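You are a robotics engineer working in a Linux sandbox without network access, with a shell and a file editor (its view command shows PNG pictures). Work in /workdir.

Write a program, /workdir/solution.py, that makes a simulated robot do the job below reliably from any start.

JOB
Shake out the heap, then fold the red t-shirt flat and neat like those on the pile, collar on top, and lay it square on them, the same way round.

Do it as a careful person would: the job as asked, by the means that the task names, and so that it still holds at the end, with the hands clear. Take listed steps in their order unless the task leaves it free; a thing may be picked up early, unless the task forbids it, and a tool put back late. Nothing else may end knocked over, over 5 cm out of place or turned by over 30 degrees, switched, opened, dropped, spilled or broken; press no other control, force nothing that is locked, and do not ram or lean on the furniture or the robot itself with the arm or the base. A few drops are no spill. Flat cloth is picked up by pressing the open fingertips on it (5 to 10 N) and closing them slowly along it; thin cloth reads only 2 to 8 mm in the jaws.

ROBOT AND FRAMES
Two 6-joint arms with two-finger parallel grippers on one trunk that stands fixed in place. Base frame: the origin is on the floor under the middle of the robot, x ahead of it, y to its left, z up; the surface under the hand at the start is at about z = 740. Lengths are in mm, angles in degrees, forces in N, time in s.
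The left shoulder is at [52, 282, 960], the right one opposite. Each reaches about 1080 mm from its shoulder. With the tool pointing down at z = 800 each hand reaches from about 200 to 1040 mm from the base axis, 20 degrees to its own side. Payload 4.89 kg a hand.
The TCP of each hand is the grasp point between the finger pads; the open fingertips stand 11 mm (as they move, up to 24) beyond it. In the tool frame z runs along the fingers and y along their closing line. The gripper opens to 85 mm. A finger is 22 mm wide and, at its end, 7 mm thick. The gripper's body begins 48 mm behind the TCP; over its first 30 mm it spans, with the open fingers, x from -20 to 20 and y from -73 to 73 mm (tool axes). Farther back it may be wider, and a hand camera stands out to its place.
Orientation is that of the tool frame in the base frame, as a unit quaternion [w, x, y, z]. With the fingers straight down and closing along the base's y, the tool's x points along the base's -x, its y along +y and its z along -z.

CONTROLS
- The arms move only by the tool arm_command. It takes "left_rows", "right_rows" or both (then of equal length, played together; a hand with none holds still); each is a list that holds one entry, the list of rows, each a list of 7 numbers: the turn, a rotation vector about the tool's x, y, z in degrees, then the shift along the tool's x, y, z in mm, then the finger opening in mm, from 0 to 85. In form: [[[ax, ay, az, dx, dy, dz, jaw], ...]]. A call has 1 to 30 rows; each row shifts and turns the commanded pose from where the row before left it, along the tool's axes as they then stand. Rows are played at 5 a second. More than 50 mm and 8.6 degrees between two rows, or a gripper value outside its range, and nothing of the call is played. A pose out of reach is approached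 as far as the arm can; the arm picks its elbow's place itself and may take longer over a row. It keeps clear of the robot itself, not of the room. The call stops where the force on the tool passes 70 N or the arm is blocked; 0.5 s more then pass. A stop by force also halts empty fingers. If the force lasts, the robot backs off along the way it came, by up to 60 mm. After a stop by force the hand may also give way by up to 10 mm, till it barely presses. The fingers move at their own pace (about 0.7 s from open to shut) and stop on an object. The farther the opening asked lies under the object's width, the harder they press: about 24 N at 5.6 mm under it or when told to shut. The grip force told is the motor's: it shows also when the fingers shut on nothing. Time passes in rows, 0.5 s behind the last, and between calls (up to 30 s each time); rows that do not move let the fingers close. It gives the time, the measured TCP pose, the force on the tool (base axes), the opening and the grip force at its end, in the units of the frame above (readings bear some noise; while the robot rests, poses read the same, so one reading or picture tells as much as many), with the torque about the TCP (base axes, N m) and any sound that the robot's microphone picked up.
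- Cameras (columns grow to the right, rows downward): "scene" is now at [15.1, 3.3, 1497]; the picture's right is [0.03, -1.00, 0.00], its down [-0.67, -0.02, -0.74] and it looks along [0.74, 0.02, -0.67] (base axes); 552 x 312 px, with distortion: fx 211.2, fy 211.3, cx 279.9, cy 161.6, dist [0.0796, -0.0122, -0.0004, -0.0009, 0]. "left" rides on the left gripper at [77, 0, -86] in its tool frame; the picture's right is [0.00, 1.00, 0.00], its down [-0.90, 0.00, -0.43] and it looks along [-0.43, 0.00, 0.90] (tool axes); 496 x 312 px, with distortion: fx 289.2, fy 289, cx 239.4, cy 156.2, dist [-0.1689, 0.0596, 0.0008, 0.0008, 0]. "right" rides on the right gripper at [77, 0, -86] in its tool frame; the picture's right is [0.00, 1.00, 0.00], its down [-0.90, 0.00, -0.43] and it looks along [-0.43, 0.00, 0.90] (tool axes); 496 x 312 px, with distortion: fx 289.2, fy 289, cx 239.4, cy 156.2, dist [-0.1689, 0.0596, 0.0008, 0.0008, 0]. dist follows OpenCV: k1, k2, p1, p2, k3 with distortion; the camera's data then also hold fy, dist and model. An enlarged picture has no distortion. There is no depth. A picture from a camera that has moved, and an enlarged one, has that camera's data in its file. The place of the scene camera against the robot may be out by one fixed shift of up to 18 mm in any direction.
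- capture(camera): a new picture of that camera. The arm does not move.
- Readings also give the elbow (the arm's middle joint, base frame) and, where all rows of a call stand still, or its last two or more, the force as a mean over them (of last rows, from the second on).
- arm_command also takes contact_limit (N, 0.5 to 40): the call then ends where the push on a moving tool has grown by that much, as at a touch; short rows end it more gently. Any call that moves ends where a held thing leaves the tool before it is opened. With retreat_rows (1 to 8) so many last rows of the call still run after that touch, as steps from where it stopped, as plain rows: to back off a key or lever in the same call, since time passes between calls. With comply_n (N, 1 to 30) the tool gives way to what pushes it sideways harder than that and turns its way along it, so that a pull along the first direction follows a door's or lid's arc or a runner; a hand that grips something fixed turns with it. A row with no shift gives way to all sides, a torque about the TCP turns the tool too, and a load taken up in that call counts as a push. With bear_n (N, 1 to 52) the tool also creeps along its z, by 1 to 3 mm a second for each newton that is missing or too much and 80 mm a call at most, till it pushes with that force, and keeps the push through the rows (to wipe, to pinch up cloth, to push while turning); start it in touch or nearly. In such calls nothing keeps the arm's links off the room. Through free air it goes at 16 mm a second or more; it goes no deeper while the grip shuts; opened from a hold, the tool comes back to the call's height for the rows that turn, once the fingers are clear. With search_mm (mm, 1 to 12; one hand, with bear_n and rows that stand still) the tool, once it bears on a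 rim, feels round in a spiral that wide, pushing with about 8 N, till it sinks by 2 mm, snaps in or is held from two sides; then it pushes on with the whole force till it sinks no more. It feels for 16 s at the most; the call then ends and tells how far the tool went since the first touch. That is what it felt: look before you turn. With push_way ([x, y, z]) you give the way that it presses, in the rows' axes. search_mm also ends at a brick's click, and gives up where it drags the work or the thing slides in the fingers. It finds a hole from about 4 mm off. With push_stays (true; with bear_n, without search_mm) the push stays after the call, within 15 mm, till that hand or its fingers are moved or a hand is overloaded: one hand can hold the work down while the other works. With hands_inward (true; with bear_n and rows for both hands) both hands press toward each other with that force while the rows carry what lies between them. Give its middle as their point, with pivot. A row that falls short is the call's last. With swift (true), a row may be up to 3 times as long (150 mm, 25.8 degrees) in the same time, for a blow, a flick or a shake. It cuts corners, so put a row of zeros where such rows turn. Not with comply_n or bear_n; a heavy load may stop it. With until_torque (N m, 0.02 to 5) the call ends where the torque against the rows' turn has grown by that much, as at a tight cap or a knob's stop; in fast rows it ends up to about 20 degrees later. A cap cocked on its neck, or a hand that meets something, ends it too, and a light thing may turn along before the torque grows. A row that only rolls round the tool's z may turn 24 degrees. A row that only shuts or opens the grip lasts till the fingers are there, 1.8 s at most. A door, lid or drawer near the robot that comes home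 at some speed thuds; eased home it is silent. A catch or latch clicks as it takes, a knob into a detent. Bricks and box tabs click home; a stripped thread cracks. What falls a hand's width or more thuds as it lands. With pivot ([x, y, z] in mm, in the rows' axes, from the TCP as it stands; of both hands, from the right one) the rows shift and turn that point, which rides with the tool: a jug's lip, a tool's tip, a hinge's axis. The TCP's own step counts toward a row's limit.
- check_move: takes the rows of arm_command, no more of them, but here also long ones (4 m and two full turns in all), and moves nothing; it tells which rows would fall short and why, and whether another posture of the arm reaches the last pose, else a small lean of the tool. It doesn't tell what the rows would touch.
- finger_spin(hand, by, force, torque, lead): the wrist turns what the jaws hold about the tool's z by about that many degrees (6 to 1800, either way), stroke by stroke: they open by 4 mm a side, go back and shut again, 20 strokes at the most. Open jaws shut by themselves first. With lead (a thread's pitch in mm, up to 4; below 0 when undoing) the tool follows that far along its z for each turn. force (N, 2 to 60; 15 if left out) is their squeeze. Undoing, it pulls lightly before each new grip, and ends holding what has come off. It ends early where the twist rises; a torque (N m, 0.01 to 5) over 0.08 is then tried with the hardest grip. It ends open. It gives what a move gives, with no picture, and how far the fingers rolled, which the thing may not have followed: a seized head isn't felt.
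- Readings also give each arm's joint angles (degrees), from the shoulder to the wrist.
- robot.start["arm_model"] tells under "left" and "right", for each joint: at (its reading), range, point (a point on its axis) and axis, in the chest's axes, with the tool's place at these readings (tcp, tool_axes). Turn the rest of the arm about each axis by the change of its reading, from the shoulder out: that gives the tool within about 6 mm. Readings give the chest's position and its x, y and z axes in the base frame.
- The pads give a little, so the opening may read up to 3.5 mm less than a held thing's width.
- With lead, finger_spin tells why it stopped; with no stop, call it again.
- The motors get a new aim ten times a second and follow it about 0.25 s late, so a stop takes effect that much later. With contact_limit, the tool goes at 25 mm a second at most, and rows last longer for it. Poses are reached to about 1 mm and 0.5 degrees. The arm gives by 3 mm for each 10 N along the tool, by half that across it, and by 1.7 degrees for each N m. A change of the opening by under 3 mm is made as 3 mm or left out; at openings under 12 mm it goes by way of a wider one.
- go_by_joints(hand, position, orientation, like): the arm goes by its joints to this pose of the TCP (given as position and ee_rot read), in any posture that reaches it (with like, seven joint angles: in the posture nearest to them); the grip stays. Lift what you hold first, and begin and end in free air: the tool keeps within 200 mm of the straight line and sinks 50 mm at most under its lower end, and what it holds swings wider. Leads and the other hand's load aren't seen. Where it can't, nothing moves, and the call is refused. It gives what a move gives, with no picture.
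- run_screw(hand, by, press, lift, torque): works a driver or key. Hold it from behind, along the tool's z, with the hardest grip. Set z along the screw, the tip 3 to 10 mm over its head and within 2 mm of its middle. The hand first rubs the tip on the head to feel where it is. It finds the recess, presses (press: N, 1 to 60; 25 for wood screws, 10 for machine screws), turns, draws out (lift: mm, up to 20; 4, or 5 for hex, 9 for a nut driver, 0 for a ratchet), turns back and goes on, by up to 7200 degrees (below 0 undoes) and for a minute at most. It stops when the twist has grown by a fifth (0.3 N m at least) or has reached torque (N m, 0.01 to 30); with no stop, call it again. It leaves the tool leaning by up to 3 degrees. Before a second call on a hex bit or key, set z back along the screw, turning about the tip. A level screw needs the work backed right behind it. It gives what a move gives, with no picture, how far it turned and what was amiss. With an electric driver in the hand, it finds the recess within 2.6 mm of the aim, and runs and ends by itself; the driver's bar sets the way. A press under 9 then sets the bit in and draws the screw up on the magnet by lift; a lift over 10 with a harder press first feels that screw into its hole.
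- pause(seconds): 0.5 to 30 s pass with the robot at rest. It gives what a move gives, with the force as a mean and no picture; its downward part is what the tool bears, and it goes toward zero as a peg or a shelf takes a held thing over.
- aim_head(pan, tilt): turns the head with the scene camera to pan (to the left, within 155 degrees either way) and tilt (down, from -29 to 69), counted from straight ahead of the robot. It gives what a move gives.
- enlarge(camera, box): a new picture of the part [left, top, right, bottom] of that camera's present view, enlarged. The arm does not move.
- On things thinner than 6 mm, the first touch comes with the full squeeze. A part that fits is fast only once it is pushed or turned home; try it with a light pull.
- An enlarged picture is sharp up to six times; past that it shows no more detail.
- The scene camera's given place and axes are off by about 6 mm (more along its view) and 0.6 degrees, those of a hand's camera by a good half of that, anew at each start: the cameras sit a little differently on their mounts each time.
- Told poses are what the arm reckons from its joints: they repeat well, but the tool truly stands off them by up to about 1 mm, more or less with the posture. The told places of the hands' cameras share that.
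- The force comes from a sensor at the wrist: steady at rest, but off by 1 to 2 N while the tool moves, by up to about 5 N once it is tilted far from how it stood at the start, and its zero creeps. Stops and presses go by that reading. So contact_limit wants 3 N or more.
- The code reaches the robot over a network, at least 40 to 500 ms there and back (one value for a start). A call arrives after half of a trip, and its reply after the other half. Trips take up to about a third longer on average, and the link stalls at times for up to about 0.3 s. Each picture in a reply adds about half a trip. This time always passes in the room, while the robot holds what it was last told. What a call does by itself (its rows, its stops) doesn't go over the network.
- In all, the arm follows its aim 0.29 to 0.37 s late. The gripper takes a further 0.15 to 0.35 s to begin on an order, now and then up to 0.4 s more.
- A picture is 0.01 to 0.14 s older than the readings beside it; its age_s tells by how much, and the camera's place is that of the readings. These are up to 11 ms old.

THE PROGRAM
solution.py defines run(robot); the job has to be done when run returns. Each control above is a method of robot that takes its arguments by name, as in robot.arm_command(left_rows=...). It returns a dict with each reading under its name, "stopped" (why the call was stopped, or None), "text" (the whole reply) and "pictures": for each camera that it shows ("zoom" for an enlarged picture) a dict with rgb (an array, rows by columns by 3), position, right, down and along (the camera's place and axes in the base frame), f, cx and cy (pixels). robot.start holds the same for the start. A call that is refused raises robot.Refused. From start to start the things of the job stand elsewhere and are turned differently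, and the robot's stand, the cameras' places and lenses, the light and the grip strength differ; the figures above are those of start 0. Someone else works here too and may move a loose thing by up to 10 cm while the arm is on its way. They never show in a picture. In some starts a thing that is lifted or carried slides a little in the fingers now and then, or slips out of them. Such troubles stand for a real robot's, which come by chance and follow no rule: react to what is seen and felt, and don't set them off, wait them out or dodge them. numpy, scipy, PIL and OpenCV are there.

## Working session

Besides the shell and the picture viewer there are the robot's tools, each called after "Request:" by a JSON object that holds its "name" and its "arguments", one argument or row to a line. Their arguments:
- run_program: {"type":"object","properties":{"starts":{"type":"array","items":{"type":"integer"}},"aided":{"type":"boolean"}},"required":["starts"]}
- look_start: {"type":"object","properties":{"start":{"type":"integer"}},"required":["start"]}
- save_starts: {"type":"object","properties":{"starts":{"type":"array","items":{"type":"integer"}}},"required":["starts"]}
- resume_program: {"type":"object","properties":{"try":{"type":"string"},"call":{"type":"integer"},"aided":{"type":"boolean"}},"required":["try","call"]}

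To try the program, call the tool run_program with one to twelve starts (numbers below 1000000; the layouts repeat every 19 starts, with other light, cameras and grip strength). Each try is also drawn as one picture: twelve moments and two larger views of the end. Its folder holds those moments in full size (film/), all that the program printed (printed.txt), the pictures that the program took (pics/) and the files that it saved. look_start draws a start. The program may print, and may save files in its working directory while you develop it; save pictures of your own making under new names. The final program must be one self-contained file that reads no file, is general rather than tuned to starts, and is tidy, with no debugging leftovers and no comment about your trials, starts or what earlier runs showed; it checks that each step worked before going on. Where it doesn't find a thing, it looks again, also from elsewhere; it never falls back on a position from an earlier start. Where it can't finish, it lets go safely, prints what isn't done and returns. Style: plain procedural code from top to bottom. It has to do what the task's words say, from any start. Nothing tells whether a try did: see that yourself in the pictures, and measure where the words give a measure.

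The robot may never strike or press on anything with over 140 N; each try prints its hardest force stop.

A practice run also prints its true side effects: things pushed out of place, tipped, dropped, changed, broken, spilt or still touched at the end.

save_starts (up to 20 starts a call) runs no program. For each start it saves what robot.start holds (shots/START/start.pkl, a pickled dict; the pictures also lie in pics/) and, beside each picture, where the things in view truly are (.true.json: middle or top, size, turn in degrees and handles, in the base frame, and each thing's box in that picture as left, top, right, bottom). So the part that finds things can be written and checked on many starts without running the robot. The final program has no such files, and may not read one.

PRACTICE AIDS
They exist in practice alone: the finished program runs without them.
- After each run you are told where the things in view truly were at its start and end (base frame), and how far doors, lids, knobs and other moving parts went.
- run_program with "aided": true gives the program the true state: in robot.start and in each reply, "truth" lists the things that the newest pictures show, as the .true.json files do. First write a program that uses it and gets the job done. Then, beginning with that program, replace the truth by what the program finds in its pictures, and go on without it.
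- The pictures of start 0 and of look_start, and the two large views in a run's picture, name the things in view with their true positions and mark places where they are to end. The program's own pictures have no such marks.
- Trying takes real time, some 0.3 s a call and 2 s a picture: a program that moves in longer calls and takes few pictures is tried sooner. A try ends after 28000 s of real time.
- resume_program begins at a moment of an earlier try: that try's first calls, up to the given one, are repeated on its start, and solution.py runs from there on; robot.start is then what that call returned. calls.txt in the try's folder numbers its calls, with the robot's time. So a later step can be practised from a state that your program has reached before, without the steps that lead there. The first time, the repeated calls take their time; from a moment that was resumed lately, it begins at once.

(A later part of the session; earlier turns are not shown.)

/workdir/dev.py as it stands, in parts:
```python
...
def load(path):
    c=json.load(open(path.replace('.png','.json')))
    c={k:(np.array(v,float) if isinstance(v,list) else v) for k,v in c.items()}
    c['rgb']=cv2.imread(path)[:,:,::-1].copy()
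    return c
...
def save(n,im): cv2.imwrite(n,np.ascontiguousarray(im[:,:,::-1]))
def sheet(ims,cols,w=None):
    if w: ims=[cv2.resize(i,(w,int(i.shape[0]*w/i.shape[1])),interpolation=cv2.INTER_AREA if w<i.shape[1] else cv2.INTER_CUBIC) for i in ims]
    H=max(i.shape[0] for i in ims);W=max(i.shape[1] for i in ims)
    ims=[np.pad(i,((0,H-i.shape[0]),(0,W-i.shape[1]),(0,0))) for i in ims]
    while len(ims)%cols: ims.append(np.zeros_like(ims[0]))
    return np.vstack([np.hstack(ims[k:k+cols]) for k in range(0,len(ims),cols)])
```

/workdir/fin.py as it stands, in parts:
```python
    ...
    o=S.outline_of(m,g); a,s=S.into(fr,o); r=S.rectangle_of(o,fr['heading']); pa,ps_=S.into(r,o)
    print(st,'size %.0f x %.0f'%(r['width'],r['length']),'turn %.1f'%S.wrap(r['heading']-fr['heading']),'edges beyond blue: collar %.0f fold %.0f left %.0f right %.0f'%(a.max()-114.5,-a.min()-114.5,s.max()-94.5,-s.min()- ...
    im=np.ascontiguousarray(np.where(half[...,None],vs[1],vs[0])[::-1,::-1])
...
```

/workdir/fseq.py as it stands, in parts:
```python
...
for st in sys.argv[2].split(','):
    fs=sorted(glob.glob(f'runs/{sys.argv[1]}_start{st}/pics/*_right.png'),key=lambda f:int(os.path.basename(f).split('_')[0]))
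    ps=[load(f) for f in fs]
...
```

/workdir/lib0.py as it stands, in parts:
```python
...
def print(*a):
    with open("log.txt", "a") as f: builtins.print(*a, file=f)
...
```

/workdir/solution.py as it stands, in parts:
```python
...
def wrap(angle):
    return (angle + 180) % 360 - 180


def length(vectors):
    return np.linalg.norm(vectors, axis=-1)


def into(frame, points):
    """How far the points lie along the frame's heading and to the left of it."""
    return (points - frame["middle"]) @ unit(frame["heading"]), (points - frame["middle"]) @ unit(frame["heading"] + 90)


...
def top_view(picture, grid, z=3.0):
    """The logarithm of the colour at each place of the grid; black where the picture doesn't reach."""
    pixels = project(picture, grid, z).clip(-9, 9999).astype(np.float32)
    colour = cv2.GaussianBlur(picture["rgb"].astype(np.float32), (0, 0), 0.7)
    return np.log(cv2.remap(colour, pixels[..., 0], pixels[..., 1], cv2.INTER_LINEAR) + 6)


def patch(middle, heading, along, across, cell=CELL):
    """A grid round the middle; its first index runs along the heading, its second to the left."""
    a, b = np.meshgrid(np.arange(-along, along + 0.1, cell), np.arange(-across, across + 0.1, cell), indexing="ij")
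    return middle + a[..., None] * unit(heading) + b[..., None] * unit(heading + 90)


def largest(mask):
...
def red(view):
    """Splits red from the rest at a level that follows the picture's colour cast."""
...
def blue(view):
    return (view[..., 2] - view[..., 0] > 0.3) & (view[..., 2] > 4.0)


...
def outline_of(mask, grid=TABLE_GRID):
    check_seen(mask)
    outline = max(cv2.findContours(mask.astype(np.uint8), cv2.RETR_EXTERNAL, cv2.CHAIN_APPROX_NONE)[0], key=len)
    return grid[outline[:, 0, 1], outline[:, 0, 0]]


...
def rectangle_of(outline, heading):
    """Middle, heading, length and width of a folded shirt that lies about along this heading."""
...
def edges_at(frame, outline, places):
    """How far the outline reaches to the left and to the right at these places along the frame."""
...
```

```bash
cd /workdir; sed -n 520,1054p solution.py
```

```text
                             yaw=(now[3] + pose[3]) / 2)
        over[hand] = dict(at=pose[:3] + 80 * UP, yaw=pose[3], lean=pose[4:6], jaw=85)
    move(lowered, over, step=85)
    side_by_side = len(spots) == 2 and length(spots["left"]["at"] - spots["right"]["at"]) < 200
    for hand, pose in poses.items():
        if hand == "right" or not side_by_side:
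            shift = shift_between(picture, take_picture(hand), spots[hand])
        pose[:2] += shift
    move({hand: dict(at=pose[:3] + 25 * UP, lean=pose[4:6], jaw=pose[6]) for hand, pose in poses.items()},
         {hand: dict(at=pose[:3]) for hand, pose in poses.items()})
    settling, closing = (max(where[rows] for where in spots.values()) for rows in ("settling", "closing"))
    if not attempt(dict(each(spots), rows=settling), dict(each(spots, jaw=0), rows=closing), bear_n=7):
        # Bunched cloth can jam under the fingertips: ease off, then shut.
        move(each(spots, by=[0, 0, 2], jaw=13), each(spots, jaw=0))
    check_hold(spots)


def check_hold(hands):
    for hand in hands:
        if gap(hand) < 0.7:
            raise Setback("the %s hand holds no cloth" % hand)


def let_go(ways, jaw=40):
    """Opens the hands and draws each off the cloth along its way, then back along its fingers."""
    move(each(ways, jaw=jaw), {hand: dict(by=[*(22 * way), 14]) for hand, way in ways.items()},
         {hand: dict(by=orientation(pose_of(hand))[0].apply(-70 * UP), jaw=70) for hand in ways})


def recover():
    """Lowers whatever is still held onto the table, lets go and lifts the hands off it."""
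    poses = {hand: pose_of(hand) for hand in HANDS}
    holding = [hand for hand in HANDS if poses[hand][6] < 10 and gap(hand) > 0.7]
    if any(poses[hand][2] > 100 for hand in holding):
        shift = np.clip([200, -250] - np.mean([poses[hand][:2] for hand in holding], 0), -600, 600)
        attempt(each(holding, by=shift),
                {hand: dict(at=[*(poses[hand][:2] + shift), 40], lean=[0, 0]) for hand in holding})
    for hand in HANDS:
        if poses[hand][6] < 80:
            attempt({hand: dict(jaw=60)})
        if pose_of(hand)[2] < 120:
            attempt({hand: dict(by=[0, 20 * SIDE[hand], 100])})


# ---------------------------------------------------------------- shaking out

# The shirt's upper edge: distances from its middle, and depths below the collar's points.
NECKLINE = ([0, 18, 40, 47, 56, 90], [8, 7, 0, 0, 8, 21])
# By what share the collar's seam is darker than the cloth beside it, where it shows.
SEAM_SHOWS = 0.021
# By what share per mm the shade changes across a crease.
CREASED = 0.032


def near_pile(points):
    along, side = into(world["pile"], points)
    return (np.abs(along) < 145) & (np.abs(side) < 125)


def tip_spot(shirt, tip):
    """A spot a little inside a tip of the outline, with room for both fingertips on the cloth."""
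    points = TABLE_GRID[shirt]
    inward = points[length(points - tip) < 50].mean(0) - tip
    room = CELL * cv2.distanceTransform(shirt.astype(np.uint8), cv2.DIST_L2, 5)[shirt]
    away = length(points - tip - 20 * inward / length(inward))
    at = np.clip(points[(away + 10 * (14 - room).clip(0)).argmin()], [14, -1100], [560, -14])
    return spot(at, height=PACKET_TOP, settling=20) if near_pile(at) else spot(at)


def bounce(hands):
    move(each(hands, by=[0, 0, 60]), each(hands, by=[0, 0, -95]), each(hands, by=[0, 0, 95]),
         each(hands, by=[0, 0, -60]), dict(each(hands), rows=1), step=140)
    check_hold(hands)


def draw_out(picture, shirt, way):
    """The right hand takes the tip that points this way, shakes the shirt and draws it out across the table."""
    if near_pile(TABLE_GRID[shirt]).mean() > 0.5:
        shirt = largest(red(top_view(picture, TABLE_GRID, PACKET_TOP)))
    outline = outline_of(shirt)
    pinch(picture, {"right": tip_spot(shirt, outline[(outline @ unit(way)).argmax()])})
    x, y = pose_of("right")[:2]
    move({"right": dict(by=[0, 0, 40]), "step": 48}, {"right": dict(at=[min(x, 210), y, 190], yaw=20, lean=[0, 0])},
         right_to([150, min(y, -300)], 500), right_to([150, -300], 540), step=70)
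    bounce(["right"])
    move({"right": dict(at=[70, -460, 510])}, dict(each(["right"]), rows=2),
         {"right": dict(at=[280, -55, 15], lean=[0, 0])})
    check_hold(["right"])
    let_go({"right": unit(60)})


def hang_and_lay(drop, finish, heading, widest, ease):
    """Hangs the shirt between the hands, shakes it and lays it down toward the robot; the hands end round finish."""
    line = (pose_of("left") - pose_of("right"))[:2]
    yaws = {hand: np.clip(pose_of(hand)[3] + heading + 90 - bearing(line), -125, 125) for hand in HANDS}

    def abreast(middle, z, span, lean=0):
        return {hand: dict(at=[*(middle + SIDE[hand] * span / 2 * unit(heading + 90)), z], yaw=yaws[hand],
                           lean=lean * unit(heading)) for hand in HANDS}

    span, middle = min(length(line), widest) - 10, np.array([160.0, finish[1]])
    move(dict(each(HANDS, by=[0, 0, 45]), step=48), abreast(middle, 200, span, 15),
         abreast(middle, drop + 55, span, 25), step=70)
    check_hold(HANDS)
    move(dict(abreast(middle, drop + 55, widest + 10, 25), step=6), contact_limit=3.5)
    span = length((pose_of("left") - pose_of("right"))[:2]) - 10
    lean = 25 + (drop - 250) / 3
    move(abreast(middle, drop + 55, span, 25))
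    bounce(HANDS)
    move(abreast(middle + [130, 15], drop + 25, span, 0.8 * lean),
         abreast(finish + (drop + 12) * unit(heading), drop + 25, span, lean), dict(each(HANDS), rows=3),
         abreast(finish + (drop - 130) * unit(heading), drop - 120, span, lean - 10),
         abreast(finish + 70 * unit(heading), 65, span, 30), dict(abreast(finish, 16, span - ease, 25), step=30))
    check_hold(HANDS)
    let_go({hand: unit(heading + 180) for hand in HANDS})


def hang_by_tips(picture, shirt, tips):
    tips = sorted(tips, key=lambda tip: -tip[1])
    pinch(picture, {hand: tip_spot(shirt, tip) for hand, tip in zip(HANDS, tips)})
    hang_and_lay(315, np.array([75.0, -250.0]), 0, 460, 40)


def find_hem(outline):
    """The end of the outline that is straight, with parallel sides a body's width apart, or None."""
    best, least = None, 24
    for heading in range(-180, 180, 3):
        along, side = outline @ unit(heading), outline @ unit(heading + 90)
        depth = along.max() - along
        bands = [side[np.abs(depth - middle) < 12] for middle in range(36, 150, 22)]
        if min(map(len, bands)) < 2:
            continue
        left, right = np.array([band.max() for band in bands]), np.array([band.min() for band in bands])
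        if not 250 < left[0] - right[0] < 340:
            continue
        hem = np.array([depth[np.abs(side - middle) < 8].min()
                        for middle in np.linspace(left[0] - 28, right[0] + 28, 9)])
        fault = hem.mean() + left.std() + right.std()
        if fault < least:
            corners = [(along.max() - hem[k]) * unit(heading) + edge[0] * unit(heading + 90)
                       for k, edge in ((0, left), (-1, right))]
            best, least = dict(heading=heading, corners=corners, length=np.ptp(along)), fault
    return best


def hang_by_hem(picture, hem):
    corners = sorted(hem["corners"], key=lambda corner: -corner[1])
    spots = {}
    for hand, corner, other in zip(HANDS, corners, corners[::-1]):
        inward = 16 * (other - corner) / length(other - corner) - 13 * unit(hem["heading"])
        spots[hand] = spot(corner + inward, hem["heading"], slack=0, jaw=30, closing=1)
    pinch(picture, spots)
    hang_and_lay(425, np.array([72.0, -264.0]), 10, 305, 0)


def find_collar(outline, heading):
    """The middle between the collar's points, and how badly neck and shoulders fit their shape there."""
    along, side = outline @ unit(heading), outline @ unit(heading + 90)
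    columns = np.arange(side.min(), side.max(), CELL)
    top = np.where(np.abs(side - columns[:, None]) <= CELL, along, along.min()).max(1)
    offsets = np.arange(-72, 73, 4)
    levels = np.interp(columns[:, None] + offsets, columns, top) + np.interp(np.abs(offsets), *NECKLINE)
    slopes, heights = np.polyfit(offsets, levels.T, 1)
    misfits = np.abs(levels - heights[:, None] - slopes[:, None] * offsets).mean(1)
    best = (misfits + 8 * np.abs(slopes) + 0.1 * (along.max() - heights)).argmin()
    return heights[best] * unit(heading) + columns[best] * unit(heading + 90), misfits[best]


def spread_frame(outline, hem):
    """The frame at the collar of a shirt that lies spread out with its hem toward the robot, or None."""
    if not hem or abs(hem["heading"]) < 145:
        return None
    collar, misfit = find_collar(outline, hem["heading"] + 180)
    way = collar - np.mean(hem["corners"], 0)
    frame = dict(middle=collar, heading=bearing(way))
    along, side = into(frame, outline)
    shoulders = min((side * sign)[along > -90].max() for sign in (1, -1))
    skew = abs(wrap(frame["heading"] - hem["heading"] - 180))
    return frame if misfit < 3.5 and 412 < length(way) < 470 and skew < 8 and shoulders > 115 else None


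def inspect_collar(picture, frame, z):
    """Whether the deep arc of the collar's front seam shows, how far aside it lies, and whether the neck is creased."""
    u, v = project(picture, out_of(frame, -40, 0), z)
    half = 100 * picture["f"] / length(picture["position"] - [*frame["middle"], z])
    box = np.clip([u - half, v - half * 0.7, u + half, v + half * 0.7], 0, np.tile(picture["rgb"].shape[1::-1], 2) - 1)
    close_up = dict(take_picture("right", box), position=picture["position"])
    shade = top_view(close_up, patch(frame["middle"], frame["heading"], 100, 80, 1.0), z).mean(-1)
    dark = cv2.GaussianBlur(shade, (0, 0), 3.0) - cv2.GaussianBlur(shade, (0, 0), 0.9)
    offsets = np.arange(-30, 31, 2)
    depths, asides, bends = (a.reshape(-1, 1) for a in np.meshgrid(
        np.arange(42, 92), np.arange(-40, 41, 2), np.arange(0.006, 0.025, 0.003)))
    arcs = dark[np.rint(100 - depths + bends * offsets ** 2).astype(int), 80 + asides + offsets]
    scores = arcs.clip(-0.04, 0.04).mean(1)
    aside = asides[scores.argmax(), 0]
    neck = cv2.GaussianBlur(shade, (0, 0), 1.5)[60:84, 62 + aside:99 + aside]
    crease = np.abs(np.gradient(neck.mean(0))).max()
    return dict(shows=scores.max() > SEAM_SHOWS, aside=aside, creased=crease > CREASED)


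def lies_face_up(picture, hem):
    top = np.mean(hem["corners"], 0) - (hem["length"] - 5) * unit(hem["heading"])
    collar = inspect_collar(picture, dict(middle=top, heading=hem["heading"] + 180), 3)
    return collar["shows"] and abs(collar["aside"]) < 27


def shake_out():
    """Regrips the shirt from tip to tip until it lies flat on its front, collar away from the robot."""
    done = []
    for _ in range(26):
        try:
            picture, shirt = find_shirt()
            outline = outline_of(shirt)
            hem = find_hem(outline)
            frame = spread_frame(outline, hem)
            apart = length(outline[::3, None] - outline[::3])
            ends = outline[::3][list(np.unravel_index(apart.argmax(), apart.shape))]
            hem_near = bool(hem) and abs(hem["heading"]) > 145
            face_up = hem_near and hem["length"] > 380 and lies_face_up(picture, hem)
            if frame and not face_up:
                return picture, outline, frame
            hem_in_reach = hem_near or bool(hem) and abs(hem["heading"]) < 60
            stuck = (done[-2:] == ["failed"] * 2 or done[-3:] == ["hem"] * 3
                     or done[-5:] == ["tips"] * 5 and not hem_in_reach)
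            last = [step for step in done if step != "failed"][-1:]
            long_enough = apart.max() > (340 if last == ["drawn"] else 405) and abs(ends[0, 1] - ends[1, 1]) > 220
            if face_up:
                # The sleeve on the right goes over to the left, which turns the shirt over.
                draw_out(picture, shirt, hem["heading"] + 102)
                done.append("drawn")
            elif stuck or outline[:, 1].min() < -560:
                draw_out(picture, shirt, -150 + 100 * done[-3:].count("failed"))
                done.append("drawn")
            elif hem_in_reach:
                hang_by_hem(picture, hem)
                done.append("hem")
            elif last == ["tips"]:
                far, *held = outline[(outline @ unit(np.array([0, 120, -120]))).argmax(0)]
                hang_by_tips(picture, shirt, [far, max(held, key=lambda end: length(end - far))])
                done.append("tips")
            elif long_enough:
                hang_by_tips(picture, shirt, ends)
                done.append("tips")
            else:
                draw_out(picture, shirt, -150 + 100 * done[-3:].count("failed"))
                done.append("drawn")
        except Setback:
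            done.append("failed")
            recover()
    raise Setback("the shirt couldn't be laid out flat")


# ---------------------------------------------------------------- folding

def fold_over(shifts, lean):
    """Carries what each hand holds in an arc, by its shift, and lets go there."""
    starts = {hand: pose_of(hand) for hand in shifts}
    legs = []
    for angle in np.radians((40, 75, 110, 145, 180)):
        leg, part = {}, (1 - np.cos(angle)) / 2
        for hand, shift in shifts.items():
            height = 6 + 12 * part + 0.4 * length(shift) * np.sin(angle)
            leg[hand] = dict(at=[*(starts[hand][:2] + part * shift), height],
                             lean=starts[hand][4:6] * (1 - part) - lean * part * shift / length(shift))
        legs.append(leg)
    move(*legs, step=35)
    check_hold(shifts)
    let_go({hand: shift / length(shift) for hand, shift in shifts.items()}, 30)


def try_pinch(picture, spots):
    try:
        pinch(picture, spots)
    except Setback:
        recover()
        return False
    return True


def look_again(frame):
    """Picture and outline of the partly folded shirt, and its frame as the collar now lies."""
    picture, shirt = look_at_table()
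    outline = outline_of(shirt)
    collar, misfit = find_collar(outline, frame["heading"])
    if length(collar - frame["middle"]) > 40:
        raise Setback("the shirt has moved")
    if misfit > 2.2:
        return picture, outline, frame
    return picture, outline, dict(middle=collar, heading=bearing(collar - out_of(frame, -430, 0)))


def fold_sides(picture, outline, frame, width):
    """Folds the hem's corners and then the sleeves onto the back, until a strip of this width is left."""
    for part, sign in (("hem", -1), ("hem", 1), ("sleeve", -1), ("sleeve", 1)):
        for tries in range(4):
            along, out = into(frame, outline)
            out = out * sign
            near = along < along.min() + 45 if part == "hem" else along > -215
            if out[near].max() < width / 2 + 33:
                break
            if tries == 3:
                raise Setback("the %s couldn't be folded in" % part)
            if part == "hem":
                v = along[np.where(out > 0, out - along, -1e9).argmax()] + 16
                u = out[np.abs(along - v - 2) < 10].max() - 8
            else:
                k = np.where(along > -170, out + 0.25 * along, -1e9).argmax()
                v, u = along[k] - 8, out[k] - 10
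            while out_of(frame, v, sign * u)[1] > -20:
                u -= 2
            where = spot(out_of(frame, v, sign * u), frame["heading"] + 90, *((0, 30) if part == "hem" else (30, 36)))
            # A sleeve is laid a little toward the collar, which draws the side seam taut.
            forward, mirrored = (0, width - 14 - u) if part == "hem" else (25, width - u)
            hand = min(HANDS, key=lambda hand: pinch_pose(hand, where)[1] + 2 * (hand == "left"))
            if try_pinch(picture, {hand: where}):
                fold_over({hand: out_of(frame, v + forward, sign * mirrored) - where["at"]}, 20)
            picture, outline, frame = look_again(frame)
    return picture, outline, frame


def edges_at(frame, outline, places):
    """How far the outline reaches to the left and to the right at these places along the frame."""
    along, side = into(frame, outline)
    bands = [side[np.abs(along - place) < 8] for place in places]
    if min(map(len, bands)) < 2:
        raise Setback("the shirt is too short")
    return np.array([[band.max(), -band.min()] for band in bands])


def look_at_packet():
    picture = look_at_table()[0]
    return picture, outline_of(largest(red(top_view(picture, TABLE_GRID, PACKET))))


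def fold_half(picture, outline, frame):
    """Both hands lay the hem onto the shoulders; gives the picture and the outline of the packet."""
    for _ in range(3):
        edges = edges_at(frame, outline, np.arange(-45, -400, -50))
        along, side = into(frame, outline)
        middles = (edges[:, 0] - edges[:, 1]) / 2
        centring = (middles[:2].mean() - middles[-1]) * unit(frame["heading"] + 90)
        spots, shifts = {}, {}
        for hand, edge in zip(HANDS, edges[-1]):
            v = along[np.abs(side * SIDE[hand] - edge + 26) < 10].min() + 9
            spots[hand] = spot(out_of(frame, v, SIDE[hand] * (edge - 26)), frame["heading"], 0, 40, 9)
            shifts[hand] = (-v - 25) * unit(frame["heading"]) + centring
        if try_pinch(picture, spots):
            fold_over(shifts, 10)
        picture, outline = look_at_packet()
        if into(frame, outline)[0].min() > -380:
            return picture, outline
    raise Setback("the shirt couldn't be folded in half")


def check_packet(outline, heading, loose):
    """The frame of the folded shirt, if it is square and of the pile's size, with so many mm to spare."""
    packet, pile = rectangle_of(outline, heading), world["pile"]
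    along, side = into(packet, outline)
    sizes = np.array([packet["width"] - pile["width"], packet["length"] - pile["length"]])
    sticking_out = np.abs(side).max() - packet["width"] / 2
    corners = [length(np.c_[along + packet["length"] / 2, side - sign * packet["width"] / 2]).min() for sign in (1, -1)]
    if np.abs(sizes).max() > 22 + loose or sticking_out > 12 + loose or max(corners) > 34 + loose:
        raise Setback("the folded shirt isn't square or not of the pile's size")
    if abs(wrap(packet["heading"] - heading)) > 15:
        raise Setback("the folded shirt lies askew")
    return packet


def fold_at(frame, outline, aside):
    """How far along the frame the packet's fold lies, this far to the left of the middle."""
    along, side = into(frame, outline)
    return along[np.abs(side - aside) < 12].min()


def fold_spot(packet, outline, aside):
    at = out_of(packet, fold_at(packet, outline, aside) + 6, aside)
    return spot(at, packet["heading"], slack=0, jaw=56, height=PACKET - 2, closing=3, settling=5)


def turn_over(picture, outline, heading):
    """Both hands lift the packet by its fold and lay it face up; gives its middle and heading there."""
    for tries in range(3):
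        if tries:
            picture, outline = look_at_packet()
        packet = check_packet(outline, heading, 10)
        spots = {hand: fold_spot(packet, outline, SIDE[hand] * (packet["width"] / 2 - 26)) for hand in HANDS}
        if try_pinch(picture, spots):
            break
    else:
        raise Setback("the folded shirt couldn't be picked up")
    starts = {hand: pose_of(hand) for hand in HANDS}
    middle, span = (starts["left"] + starts["right"])[:2] / 2, length((starts["left"] - starts["right"])[:2]) + 4

    def abreast(at, ahead, z, way):
        return {hand: dict(at=[*(at + ahead * unit(way) + SIDE[hand] * span / 2 * unit(way + 90)), z],
                           yaw=starts[hand][3] + way - heading, lean=-SIDE[hand] * 12 * unit(way + 90))
                for hand in HANDS}

    heading, way, end = packet["heading"], -35, np.array([290.0, -262.0])
    move(*[abreast(middle, ahead, z, heading) for ahead, z in ((10, 60), (0, 150), (-30, 240))],
         *[abreast(end, ahead, z, way)
           for ahead, z in ((-265, 240), (-250, 195), (-160, 160), (-80, 105), (-25, 50), (0, 20))], step=35)
    check_hold(HANDS)
    let_go({hand: unit(way) for hand in HANDS}, 50)
    move({"left": left_aside()}, step=85)
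    return end - 92 * unit(way), way + 180


# ---------------------------------------------------------------- onto the pile

def tow_onto_pile(place, heading):
    """Tows the packet by its fold round behind the pile and onto it. It would collapse if it hung from one hand."""
    world["pile"] = pile = measure_pile(world["pile"]["middle"])
    for _ in range(3):
        picture, outline = survey(red, place, PACKET)
        packet = check_packet(outline, heading, 10)
        if try_pinch(picture, {"right": fold_spot(packet, outline, 0)}):
            break
    else:
        raise Setback("the folded shirt couldn't be picked up")
    start, first, ahead = pose_of("right"), wrap(packet["heading"] + 180), unit(pile["heading"])
    reach, radius, shift, low, high = 92, 85, 26, 105, 132
    trailing, pivot = start[:2] - (reach + 40) * unit(first), out_of(pile, 95, radius + shift)
    pivot[0] = min(pivot[0], 420)
    straight = bearing(pivot - trailing) + np.degrees(np.arcsin(radius / length(pivot - trailing)))

    def towing(place, way, z):
        return right_to(place + reach * unit(way), z, yaw=start[3] + way - first, lean=10 * unit(way))

    move(right_to(start[:2], 50), towing(trailing + 40 * unit(first), (first + straight) / 2, low),
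         towing(trailing + 120 * unit(straight), straight, low),
         towing(pivot + radius * unit(straight + 90) - 90 * unit(straight), straight, low),
         *[towing(pivot + radius * unit(way + 90), way, high)
           for way in np.linspace(straight, pile["heading"] - 180, 7)], step=35)
    check_hold(["right"])
    end = 17 - packet["length"] / 2
    for last in range(40, 0, -4):
        lowest = changed(pose_of("right"), at=[*out_of(pile, end - 10, 0), 75], lean=last * ahead)
        if not trouble("right", lowest[None]):
            break
    move(right_to(out_of(pile, end + 50, shift / 2), high - 25),
         right_to(out_of(pile, end + 15, 0), 95, lean=0.8 * last * ahead),
         right_to(out_of(pile, end, 0), 70, lean=last * ahead), step=25)
    check_hold(["right"])
    move({"right": dict(jaw=55)}, {"right": dict(by=[*(-22 * ahead), 14], lean=0.85 * last * ahead)},
         {"right": dict(by=[*(-10 * ahead), 60], lean=0.4 * last * ahead)})


def pile_shift(picture, pile):
    """How far the top shirt has slid from its place, as told by the strips of it that show."""
    grid = patch(pile["middle"], pile["heading"], 170, 150)
    shown = np.uint8(blue(top_view(picture, grid, PILE_TOP)))
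    shown = cv2.morphologyEx(shown, cv2.MORPH_OPEN, np.ones((2, 2), np.uint8))
    places = np.reshape(into(pile, grid[shown > 0]), (2, -1))
    beyond = [[(sign * values > size / 2 + np.arange(0, 60)[:, None]).sum(1) > 25 for sign in (1, -1)]
              for values, size in zip(places, (pile["length"], pile["width"]))]
    ahead, left = np.sum(beyond, -1) @ [1, -1]
    return ahead * unit(pile["heading"]) + left * unit(pile["heading"] + 90)


def tug(picture, edge, heading, distance):
    """Draws this point of the shirt's edge outward, along the heading; the pinch itself does part of that."""
    way = unit(heading)
    if try_pinch(picture, {"right": spot(edge - 6 * way, heading, slack=0, jaw=36, height=PACKET_TOP - 4, settling=5)}):
        move({"right": dict(by=[0, 0, 10])}, {"right": dict(by=(distance - 3) * way)}, step=15)
        move({"right": dict(jaw=30)}, {"right": dict(by=[*(6 * way), 50])})


def pat_flat(pile):
    """Presses the open fingertips on the shirt at one place after another, from its fold to its collar."""
    for along, side in [(along, side) for along in (-85, -48, -11, 26, 63) for side in (23, -23)]:
        where = spot(out_of(pile, along, side), pile["heading"] + 90, slack=0, jaw=85, height=PACKET_TOP + 6)
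        pose = pinch_pose("right", where)[0]
        move({"right": dict(at=pose[:3] + 35 * UP, yaw=pose[3], lean=pose[4:6], jaw=85)},
             {"right": dict(at=pose[:3])}, step=60)
        move(dict(each(["right"]), rows=6), bear_n=7)
        move({"right": dict(at=pose[:3] + 35 * UP)})


def square_up():
    """Pats the shirt flat, tugs its edges over the pile's and its collar smooth, and checks edges, size and collar."""
    pile = world["pile"]
    rows = np.linspace(pile["length"] / 2 - 48, 35 - pile["length"] / 2, 3)
    for tugs_left in (4, 3, 2, 1, 0):
        pat_flat(pile)
        picture, outline = survey(red, pile["middle"], PACKET_TOP)
        packet = rectangle_of(outline, pile["heading"])
        collar = inspect_collar(picture, dict(packet, middle=out_of(packet, packet["length"] / 2, 0)), PACKET_TOP)
        slid = pile_shift(picture, pile)
        aim = dict(pile, middle=pile["middle"] + slid * (0.5 if length(slid) < 26 else 1))
        edges = edges_at(aim, outline, rows) - pile["width"] / 2
        along, side = into(aim, outline)
        ends = np.array([along.max(), -along.min()]) - pile["length"] / 2
        lags = {aside: fold_at(aim, outline, aside) + pile["length"] / 2 for aside in (55, -55)}
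        lagging = max(lags, key=lags.get)
        # A tug at a shoulder moves the collar along with the edges, so the two share the error.
        errors = (edges[:, 0] - edges[:, 1]) / 2
        errors[0] = (errors[0] + collar["aside"]) / 2
        row = 0 if collar["creased"] or abs(errors[0]) > abs(errors[2]) else 2
        distance = max(abs(errors[row]), 10 * collar["creased"])
        if tugs_left and lags[lagging] > max(15, distance):
            edge = out_of(aim, lags[lagging] - pile["length"] / 2, lagging)
            tug(picture, edge, aim["heading"] + 180, lags[lagging] - 5)
        elif tugs_left and distance > 9:
            column, sign = (1, -1) if errors[row] > 0 else (0, 1)
            edge = out_of(aim, rows[row], sign * (pile["width"] / 2 + edges[row, column]))
            tug(picture, edge, aim["heading"] + sign * 90, distance)
        else:
            break
    check_packet(outline, pile["heading"], 0)
    if np.ptp(side) > pile["widest"] + 21:
        raise Setback("a layer of the shirt sticks out")
    if max(np.abs(edges).max(), np.abs(ends).max()) + length(pile["middle"] + slid - aim["middle"]) > 25:
        raise Setback("the shirt doesn't lie square on the pile")
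    if not collar["shows"] or collar["creased"] or abs(collar["aside"]) > 22:
        raise Setback("the collar doesn't lie smooth in the middle on top")


def run(robot):
    world.update(robot=robot, reading=robot.start, jaw={hand: 85.0 for hand in HANDS})
    for _ in range(3):
        try:
            if "pile" not in world:
                find_table()
                world["pile"] = measure_pile(find_pile())
            picture, outline, frame = fold_sides(*shake_out(), world["pile"]["width"] - 3)
            picture, outline = fold_half(picture, outline, frame)
            tow_onto_pile(*turn_over(picture, outline, frame["heading"]))
            square_up()
            return
        except (Setback, ValueError) as setback:
            # A ValueError comes of an outline that lacks the part looked for.
            problem = setback if isinstance(setback, Setback) else "the shirt's shape wasn't made out"
            recover()
    print("Not done: the red shirt doesn't lie neatly folded on the pile, because %s." % problem)
```

```bash
cd /workdir; cat > rej.py <<'E'
import sys,glob,os
from dev import *
import solution as S
ims=[]
for st in sys.argv[2].split(','):
    T={int(l.split()[0]):float(l.split()[1]) for l in open(f'runs/{sys.argv[1]}_start{st}/calls.txt') if l[0].isdigit()}
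    fs=sorted(glob.glob(f'runs/{sys.argv[1]}_start{st}/pics/*_right.png'),key=lambda f:int(os.path.basename(f).split('_')[0]))
    last=None
    for f in fs:
        p=load(f); z=p['position'][2]-740
        if 340<z<420 and abs(p['right'][0])>0.9 and p['right'][0]>0 and S.red(np.log(p['rgb']+6.0)).mean()>0.05:
            im=np.ascontiguousarray(p['rgb'][:260,110:390]); cv2.putText(im,st+' '+os.path.basename(f).split('_')[0],(3,14),0,0.5,(0,0,0),2); ims.append(im)
    while len(ims)%6: ims.append(ims[-1]*0)
save('v/a.png',sheet(ims,6))
E
python rej.py 035 302,306,310,311
```

```text
(no output)
```

View /workdir/v/a.png

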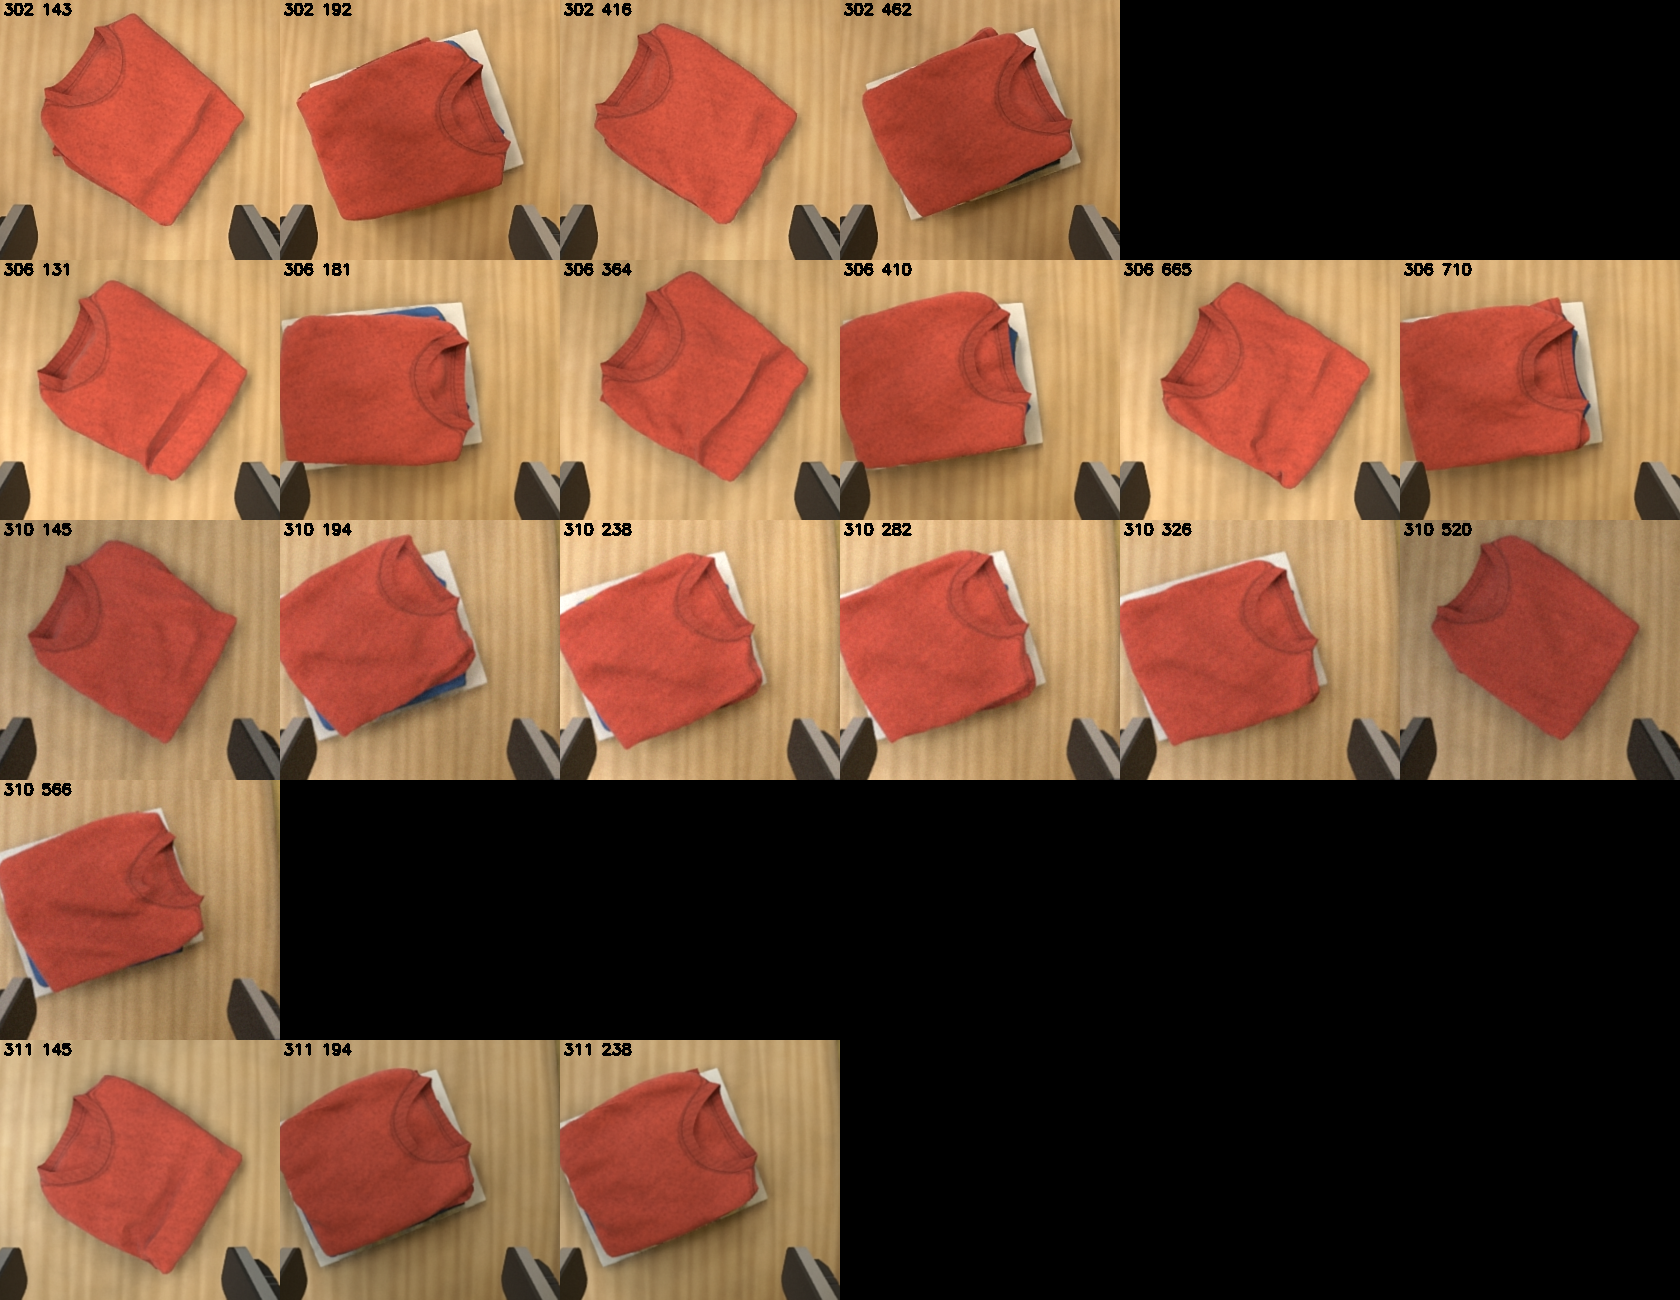

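```bash
cd /workdir; cat > why.py <<'E'
import sys,glob,os
from dev import *
import solution as S
def pair(ps,colour,z):
    place=np.mean([p['position'][:2] for p in ps],0); g=S.patch(place,0,220,200)
    ps=[dict(p,position=p['position'].copy()) for p in ps]
    cs=[g[S.largest(colour(S.top_view(p,g,z)))].mean(0) for p in ps]; e=(cs[1]-cs[0])/2
    ps[0]['position'][:2]+=e; ps[1]['position'][:2]-=e
    way=(ps[1]['position']-ps[0]['position'])[:2]; ms=[colour(S.top_view(p,g,z)) for p in ps]
    return ps[1],S.outline_of(S.largest(np.where((g-np.mean(cs,0))@way>0,ms[1],ms[0])),g)
for item in sys.argv[2].split():
    st,yaw=item.split(':'); h=float(yaw)+90
    fs=sorted(glob.glob(f'runs/{sys.argv[1]}_start{st}/pics/*_right.png'),key=lambda f:int(os.path.basename(f).split('_')[0]))
    ps=[load(f) for f in fs]; i=0
    while i<len(ps)-1:
        a,b=ps[i],ps[i+1]; i+=1
        if not(abs(a['right'][0])>0.9 and a['right'][0]*b['right'][0]<-0.8 and abs(a['position'][2]-b['position'][2])<15 and 320<a['position'][2]-740<430): continue
        i+=1; v=np.log(b['rgb']+6.0); n=os.path.basename(fs[i-1]).split('_')[0]
        if S.blue(v).mean()>0.08:
            _,o=pair([a,b],S.blue,784.); pile=S.rectangle_of(o,h); pile['widest']=np.ptp(S.into(pile,o)[1]); continue
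        if S.length(np.mean([a['position'][:2],b['position'][:2]],0)-pile['middle'])>80: continue
        p,o=pair([a,b],S.red,806.); r=S.rectangle_of(o,pile['heading']); al,si=S.into(pile,o); ra,rs=S.into(r,o)
        rows=np.linspace(pile['length']/2-48,35-pile['length']/2,3); e=S.edges_at(pile,o,rows)-pile['width']/2
        cor=[S.length(np.c_[ra+r['length']/2,rs-s*r['width']/2]).min() for s in(1,-1)]
        print(st,n,'dsize %.0f %.0f'%(r['width']-pile['width'],r['length']-pile['length']),'stick %.0f'%(np.abs(rs).max()-r['width']/2),'corner %.0f'%max(cor),'overall wider %.0f'%(np.ptp(si)-pile['widest']),'edges %.0f'%np.abs(e).max(),'ends %.0f %.0f'%(al.max()-pile['length']/2,-al.min()-pile['length']/2),'turn %.1f'%S.wrap(r['heading']-pile['heading']))
E
python why.py 035 "301:-103 302:-68 303:-99 304:-71 305:-62 306:-82 307:-95 308:-105 309:-85 310:-77 311:-70 312:-114"
```

```text
301 195 dsize 9 10 stick 3 corner 22 overall wider 12 edges 18 ends 11 1 turn -5.1
302 192 dsize 18 17 stick 7 corner 19 overall wider 26 edges 22 ends -2 18 turn -1.6
302 462 dsize 5 13 stick 8 corner 15 overall wider 12 edges 18 ends 7 9 turn 3.5
303 178 dsize 7 20 stick 2 corner 26 overall wider 7 edges 8 ends 7 10 turn -2.2
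304 177 dsize 8 18 stick 3 corner 22 overall wider 9 edges 14 ends 16 4 turn 2.5
305 195 dsize 0 15 stick 4 corner 12 overall wider 2 edges 10 ends 3 12 turn -0.4
306 181 dsize 5 16 stick 4 corner 19 overall wider 22 edges 24 ends 2 17 turn -10.2
306 410 dsize 17 10 stick 5 corner 18 overall wider 21 edges 17 ends -5 16 turn 0.9
306 710 dsize 9 3 stick 8 corner 16 overall wider 14 edges 13 ends -11 11 turn -2.5
307 192 dsize 4 17 stick 5 corner 17 overall wider 11 edges 18 ends 11 13 turn -7.1
308 193 dsize 13 17 stick 3 corner 15 overall wider 13 edges 11 ends 10 5 turn -1.4
309 178 dsize 11 8 stick 6 corner 20 overall wider 22 edges 25 ends 12 3 turn -6.6
310 194 dsize 15 10 stick 5 corner 20 overall wider 31 edges 32 ends 1 19 turn 9.4
310 238 dsize 16 14 stick 5 corner 22 overall wider 20 edges 20 ends 9 11 turn 4.0
310 282 dsize 19 10 stick 6 corner 18 overall wider 23 edges 16 ends 1 10 turn 0.9
310 326 dsize 17 14 stick 3 corner 20 overall wider 17 edges 25 ends 7 3 turn -2.8
310 566 dsize 6 17 stick 4 corner 20 overall wider 9 edges 12 ends 17 4 turn 3.9
311 194 dsize 12 9 stick 5 corner 17 overall wider 13 edges 19 ends 10 3 turn 2.1
311 238 dsize 11 8 stick 5 corner 17 overall wider 13 edges 13 ends 9 1 turn 1.4
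312 194 dsize 8 4 stick 3 corner 12 overall wider 8 edges 12 ends 1 2 turn -0.5
```

Request:
{"name": "run_program", "arguments": {
  "starts": [313,314,315,316,317,318,319]
}}

```text
start 313: the program ran to its end; ended at 734 s after 350 calls; force stops 0; side effects: none; picture: runs/036_start313/film.png
truly, at the start (base frame, mm): red t-shirt middle [712.0, 34.0, 772.0], its own corners (two of the hem, then the upper outer ends) [[703.0, 112.0, 741.0], [716.0, 40.0, 741.0], [617.0, -22.0, 741.0], [784.0, 93.0, 741.0]], the middle of its top edge [695.0, -51.0, 745.0], 20% lying open; door middle [714.0, 649.0, 999.0], turned to 0.0 degrees (shut 0.0, open 100.0); light switch rocker middle [784.0, 0.0, 1193.0], turned to 7.0 degrees (shut -7.0, open 7.0)
truly, at the end (base frame, mm): red t-shirt middle [416.0, -489.0, 801.0], its own corners (two of the hem, then the upper outer ends) [[487.0, -442.0, 800.0], [524.0, -481.0, 796.0], [406.0, -447.0, 799.0], [450.0, -533.0, 807.0]], the middle of its top edge [535.0, -455.0, 792.0], 27% lying open; folded blue t-shirt middle [436.0, -492.0, 779.0], turned -76.0 degrees; folded yellow t-shirt middle [446.0, -480.0, 758.0], turned -79.0 degrees; white laundry board middle [440.0, -487.0, 744.0], turned -78.0 degrees; door middle [714.0, 649.0, 999.0], turned to 0.0 degrees (shut 0.0, open 100.0)
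truly, parts that move: door turns from 0 (shut) to 100 (open) degrees: 0 at the start, 0 to 0 on the way, 0 at the end; light switch rocker turns from -7 (shut) to 7 (open) degrees: 7 at the start, 7 to 7 on the way, 7 at the end

start 314: the program ran to its end; ended at 365 s after 171 calls; force stops 0; side effects: none; picture: runs/036_start314/film.png
truly, at the start (base frame, mm): red t-shirt middle [706.0, -274.0, 772.0], its own corners (two of the hem, then the upper outer ends) [[734.0, -200.0, 741.0], [712.0, -270.0, 741.0], [596.0, -279.0, 741.0], [799.0, -255.0, 741.0]], the middle of its top edge [652.0, -342.0, 745.0], 21% lying open; door middle [764.0, 350.0, 999.0], turned to 0.0 degrees (shut 0.0, open 100.0); light switch rocker middle [834.0, -300.0, 1193.0], turned to 7.0 degrees (shut -7.0, open 7.0)
truly, at the end (base frame, mm): red t-shirt middle [464.0, -779.0, 802.0], its own corners (two of the hem, then the upper outer ends) [[571.0, -737.0, 795.0], [578.0, -834.0, 797.0], [490.0, -781.0, 801.0], [472.0, -823.0, 803.0]], the middle of its top edge [572.0, -776.0, 794.0], 26% lying open; folded blue t-shirt middle [481.0, -778.0, 779.0], turned -91.0 degrees; folded yellow t-shirt middle [491.0, -776.0, 758.0], turned -93.0 degrees; white laundry board middle [486.0, -773.0, 744.0], turned -92.0 degrees
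truly, parts that move: door turns from 0 (shut) to 100 (open) degrees: 0 at the start, 0 to 0 on the way, 0 at the end; light switch rocker turns from -7 (shut) to 7 (open) degrees: 7 at the start, 7 to 7 on the way, 7 at the end

start 315: the program ran to its end; ended at 372 s after 201 calls; force stops 0; side effects: none; picture: runs/036_start315/film.png
truly, at the start (base frame, mm): red t-shirt middle [776.0, -238.0, 772.0], its own corners (two of the hem, then the upper outer ends) [[745.0, -165.0, 741.0], [777.0, -230.0, 741.0], [699.0, -317.0, 741.0], [830.0, -160.0, 741.0]], the middle of its top edge [782.0, -324.0, 745.0], 21% lying open; light switch rocker middle [934.0, -300.0, 1193.0], turned to 7.0 degrees (shut -7.0, open 7.0); door middle [864.0, 349.0, 999.0], turned to 0.0 degrees (shut 0.0, open 100.0)
truly, at the end (base frame, mm): red t-shirt middle [608.0, -829.0, 803.0], its own corners (two of the hem, then the upper outer ends) [[700.0, -820.0, 804.0], [710.0, -856.0, 795.0], [636.0, -858.0, 806.0], [643.0, -841.0, 811.0]], the middle of its top edge [721.0, -826.0, 791.0], 27% lying open; folded blue t-shirt middle [617.0, -831.0, 779.0], turned -95.0 degrees; folded yellow t-shirt middle [627.0, -833.0, 758.0], turned -98.0 degrees; white laundry board middle [623.0, -826.0, 744.0], turned -97.0 degrees
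truly, parts that move: light switch rocker turns from -7 (shut) to 7 (open) degrees: 7 at the start, 7 to 7 on the way, 7 at the end; door turns from 0 (shut) to 100 (open) degrees: 0 at the start, 0 to 0 on the way, 0 at the end

start 316: the program ran to its end; ended at 387 s after 202 calls; force stops 0; side effects: none; picture: runs/036_start316/film.png
truly, at the start (base frame, mm): red t-shirt middle [700.0, -41.0, 772.0], its own corners (two of the hem, then the upper outer ends) [[723.0, 35.0, 741.0], [705.0, -36.0, 741.0], [590.0, -53.0, 741.0], [791.0, -16.0, 741.0]], the middle of its top edge [649.0, -112.0, 745.0], 21% lying open; door middle [764.0, 549.0, 999.0], turned to 0.0 degrees (shut 0.0, open 100.0); light switch rocker middle [834.0, -100.0, 1193.0], turned to 7.0 degrees (shut -7.0, open 7.0)
truly, at the end (base frame, mm): red t-shirt middle [511.0, -524.0, 800.0], its own corners (two of the hem, then the upper outer ends) [[620.0, -547.0, 794.0], [579.0, -619.0, 797.0], [544.0, -514.0, 800.0], [486.0, -562.0, 803.0]], the middle of its top edge [620.0, -571.0, 792.0], 28% lying open; folded blue t-shirt middle [519.0, -525.0, 779.0], turned -121.0 degrees; folded yellow t-shirt middle [528.0, -522.0, 758.0], turned -123.0 degrees; white laundry board middle [526.0, -524.0, 744.0], turned -122.0 degrees
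truly, parts that move: door turns from 0 (shut) to 100 (open) degrees: 0 at the start, 0 to 0 on the way, 0 at the end; light switch rocker turns from -7 (shut) to 7 (open) degrees: 7 at the start, 7 to 7 on the way, 7 at the end

start 317: the program ran to its end; ended at 354 s after 188 calls; force stops 0; side effects: none; picture: runs/036_start317/film.png
truly, at the start (base frame, mm): red t-shirt middle [765.0, -21.0, 772.0], its own corners (two of the hem, then the upper outer ends) [[784.0, 56.0, 741.0], [771.0, -16.0, 741.0], [657.0, -41.0, 741.0], [846.0, 10.0, 746.0]], the middle of its top edge [721.0, -96.0, 745.0], 20% lying open; light switch rocker middle [834.0, -100.0, 1193.0], turned to 7.0 degrees (shut -7.0, open 7.0); door middle [764.0, 549.0, 999.0], turned to 0.0 degrees (shut 0.0, open 100.0)
truly, at the end (base frame, mm): red t-shirt middle [544.0, -630.0, 803.0], its own corners (two of the hem, then the upper outer ends) [[629.0, -636.0, 798.0], [625.0, -689.0, 797.0], [555.0, -621.0, 811.0], [594.0, -648.0, 806.0]], the middle of its top edge [662.0, -655.0, 791.0], 28% lying open; folded blue t-shirt middle [553.0, -633.0, 779.0], turned -104.0 degrees; folded yellow t-shirt middle [563.0, -633.0, 758.0], turned -107.0 degrees; white laundry board middle [559.0, -630.0, 744.0], turned -105.0 degrees
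truly, parts that move: light switch rocker turns from -7 (shut) to 7 (open) degrees: 7 at the start, 7 to 7 on the way, 7 at the end; door turns from 0 (shut) to 100 (open) degrees: 0 at the start, 0 to 0 on the way, 0 at the end

start 318: the program ran to its end; ended at 1069 s after 507 calls; force stops 0; side effects: none; picture: runs/036_start318/film.png
truly, at the start (base frame, mm): red t-shirt middle [821.0, -106.0, 772.0], its own corners (two of the hem, then the upper outer ends) [[828.0, -27.0, 741.0], [827.0, -100.0, 741.0], [719.0, -143.0, 741.0], [885.0, -63.0, 744.0]], the middle of its top edge [789.0, -187.0, 745.0], 20% lying open; door middle [814.0, 499.0, 999.0], turned to 0.0 degrees (shut 0.0, open 100.0); light switch rocker middle [884.0, -150.0, 1193.0], turned to 7.0 degrees (shut -7.0, open 7.0)
truly, at the end (base frame, mm): red t-shirt middle [527.0, -606.0, 801.0], its own corners (two of the hem, then the upper outer ends) [[628.0, -585.0, 794.0], [625.0, -668.0, 796.0], [562.0, -590.0, 796.0], [570.0, -643.0, 807.0]], the middle of its top edge [642.0, -628.0, 796.0], 28% lying open; folded blue t-shirt middle [535.0, -601.0, 779.0], turned -93.0 degrees; folded yellow t-shirt middle [546.0, -600.0, 758.0], turned -95.0 degrees; white laundry board middle [541.0, -597.0, 744.0], turned -94.0 degrees
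truly, parts that move: door turns from 0 (shut) to 100 (open) degrees: 0 at the start, 0 to 0 on the way, 0 at the end; light switch rocker turns from -7 (shut) to 7 (open) degrees: 7 at the start, 7 to 7 on the way, 7 at the end
Not done: the red shirt doesn't lie neatly folded on the pile, because a layer of the shirt sticks out.

start 319: the program ran to its end; ended at 345 s after 188 calls; force stops 0; side effects: none; picture: runs/036_start319/film.png
truly, at the start (base frame, mm): red t-shirt middle [769.0, 8.0, 772.0], its own corners (two of the hem, then the upper outer ends) [[788.0, 85.0, 741.0], [774.0, 14.0, 741.0], [660.0, -9.0, 741.0], [859.0, 38.0, 741.0]], the middle of its top edge [722.0, -65.0, 745.0], 20% lying open; folded blue t-shirt middle [574.0, -496.0, 779.0], turned -104.0 degrees; door middle [814.0, 599.0, 999.0], turned to 0.0 degrees (shut 0.0, open 100.0); folded yellow t-shirt middle [584.0, -496.0, 758.0], turned -107.0 degrees; white laundry board middle [580.0, -493.0, 744.0], turned -106.0 degrees; light switch rocker middle [884.0, -50.0, 1193.0], turned to 7.0 degrees (shut -7.0, open 7.0)
truly, at the end (base frame, mm): red t-shirt middle [560.0, -495.0, 802.0], its own corners (two of the hem, then the upper outer ends) [[661.0, -475.0, 798.0], [630.0, -566.0, 797.0], [593.0, -473.0, 799.0], [561.0, -532.0, 805.0]], the middle of its top edge [681.0, -510.0, 794.0], 27% lying open; folded blue t-shirt middle [575.0, -500.0, 779.0], turned -105.0 degrees; folded yellow t-shirt middle [584.0, -500.0, 758.0], turned -108.0 degrees; white laundry board middle [580.0, -493.0, 744.0], turned -106.0 degrees
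truly, parts that move: door turns from 0 (shut) to 100 (open) degrees: 0 at the start, 0 to 0 on the way, 0 at the end; light switch rocker turns from -7 (shut) to 7 (open) degrees: 7 at the start, 7 to 7 on the way, 7 at the end
```

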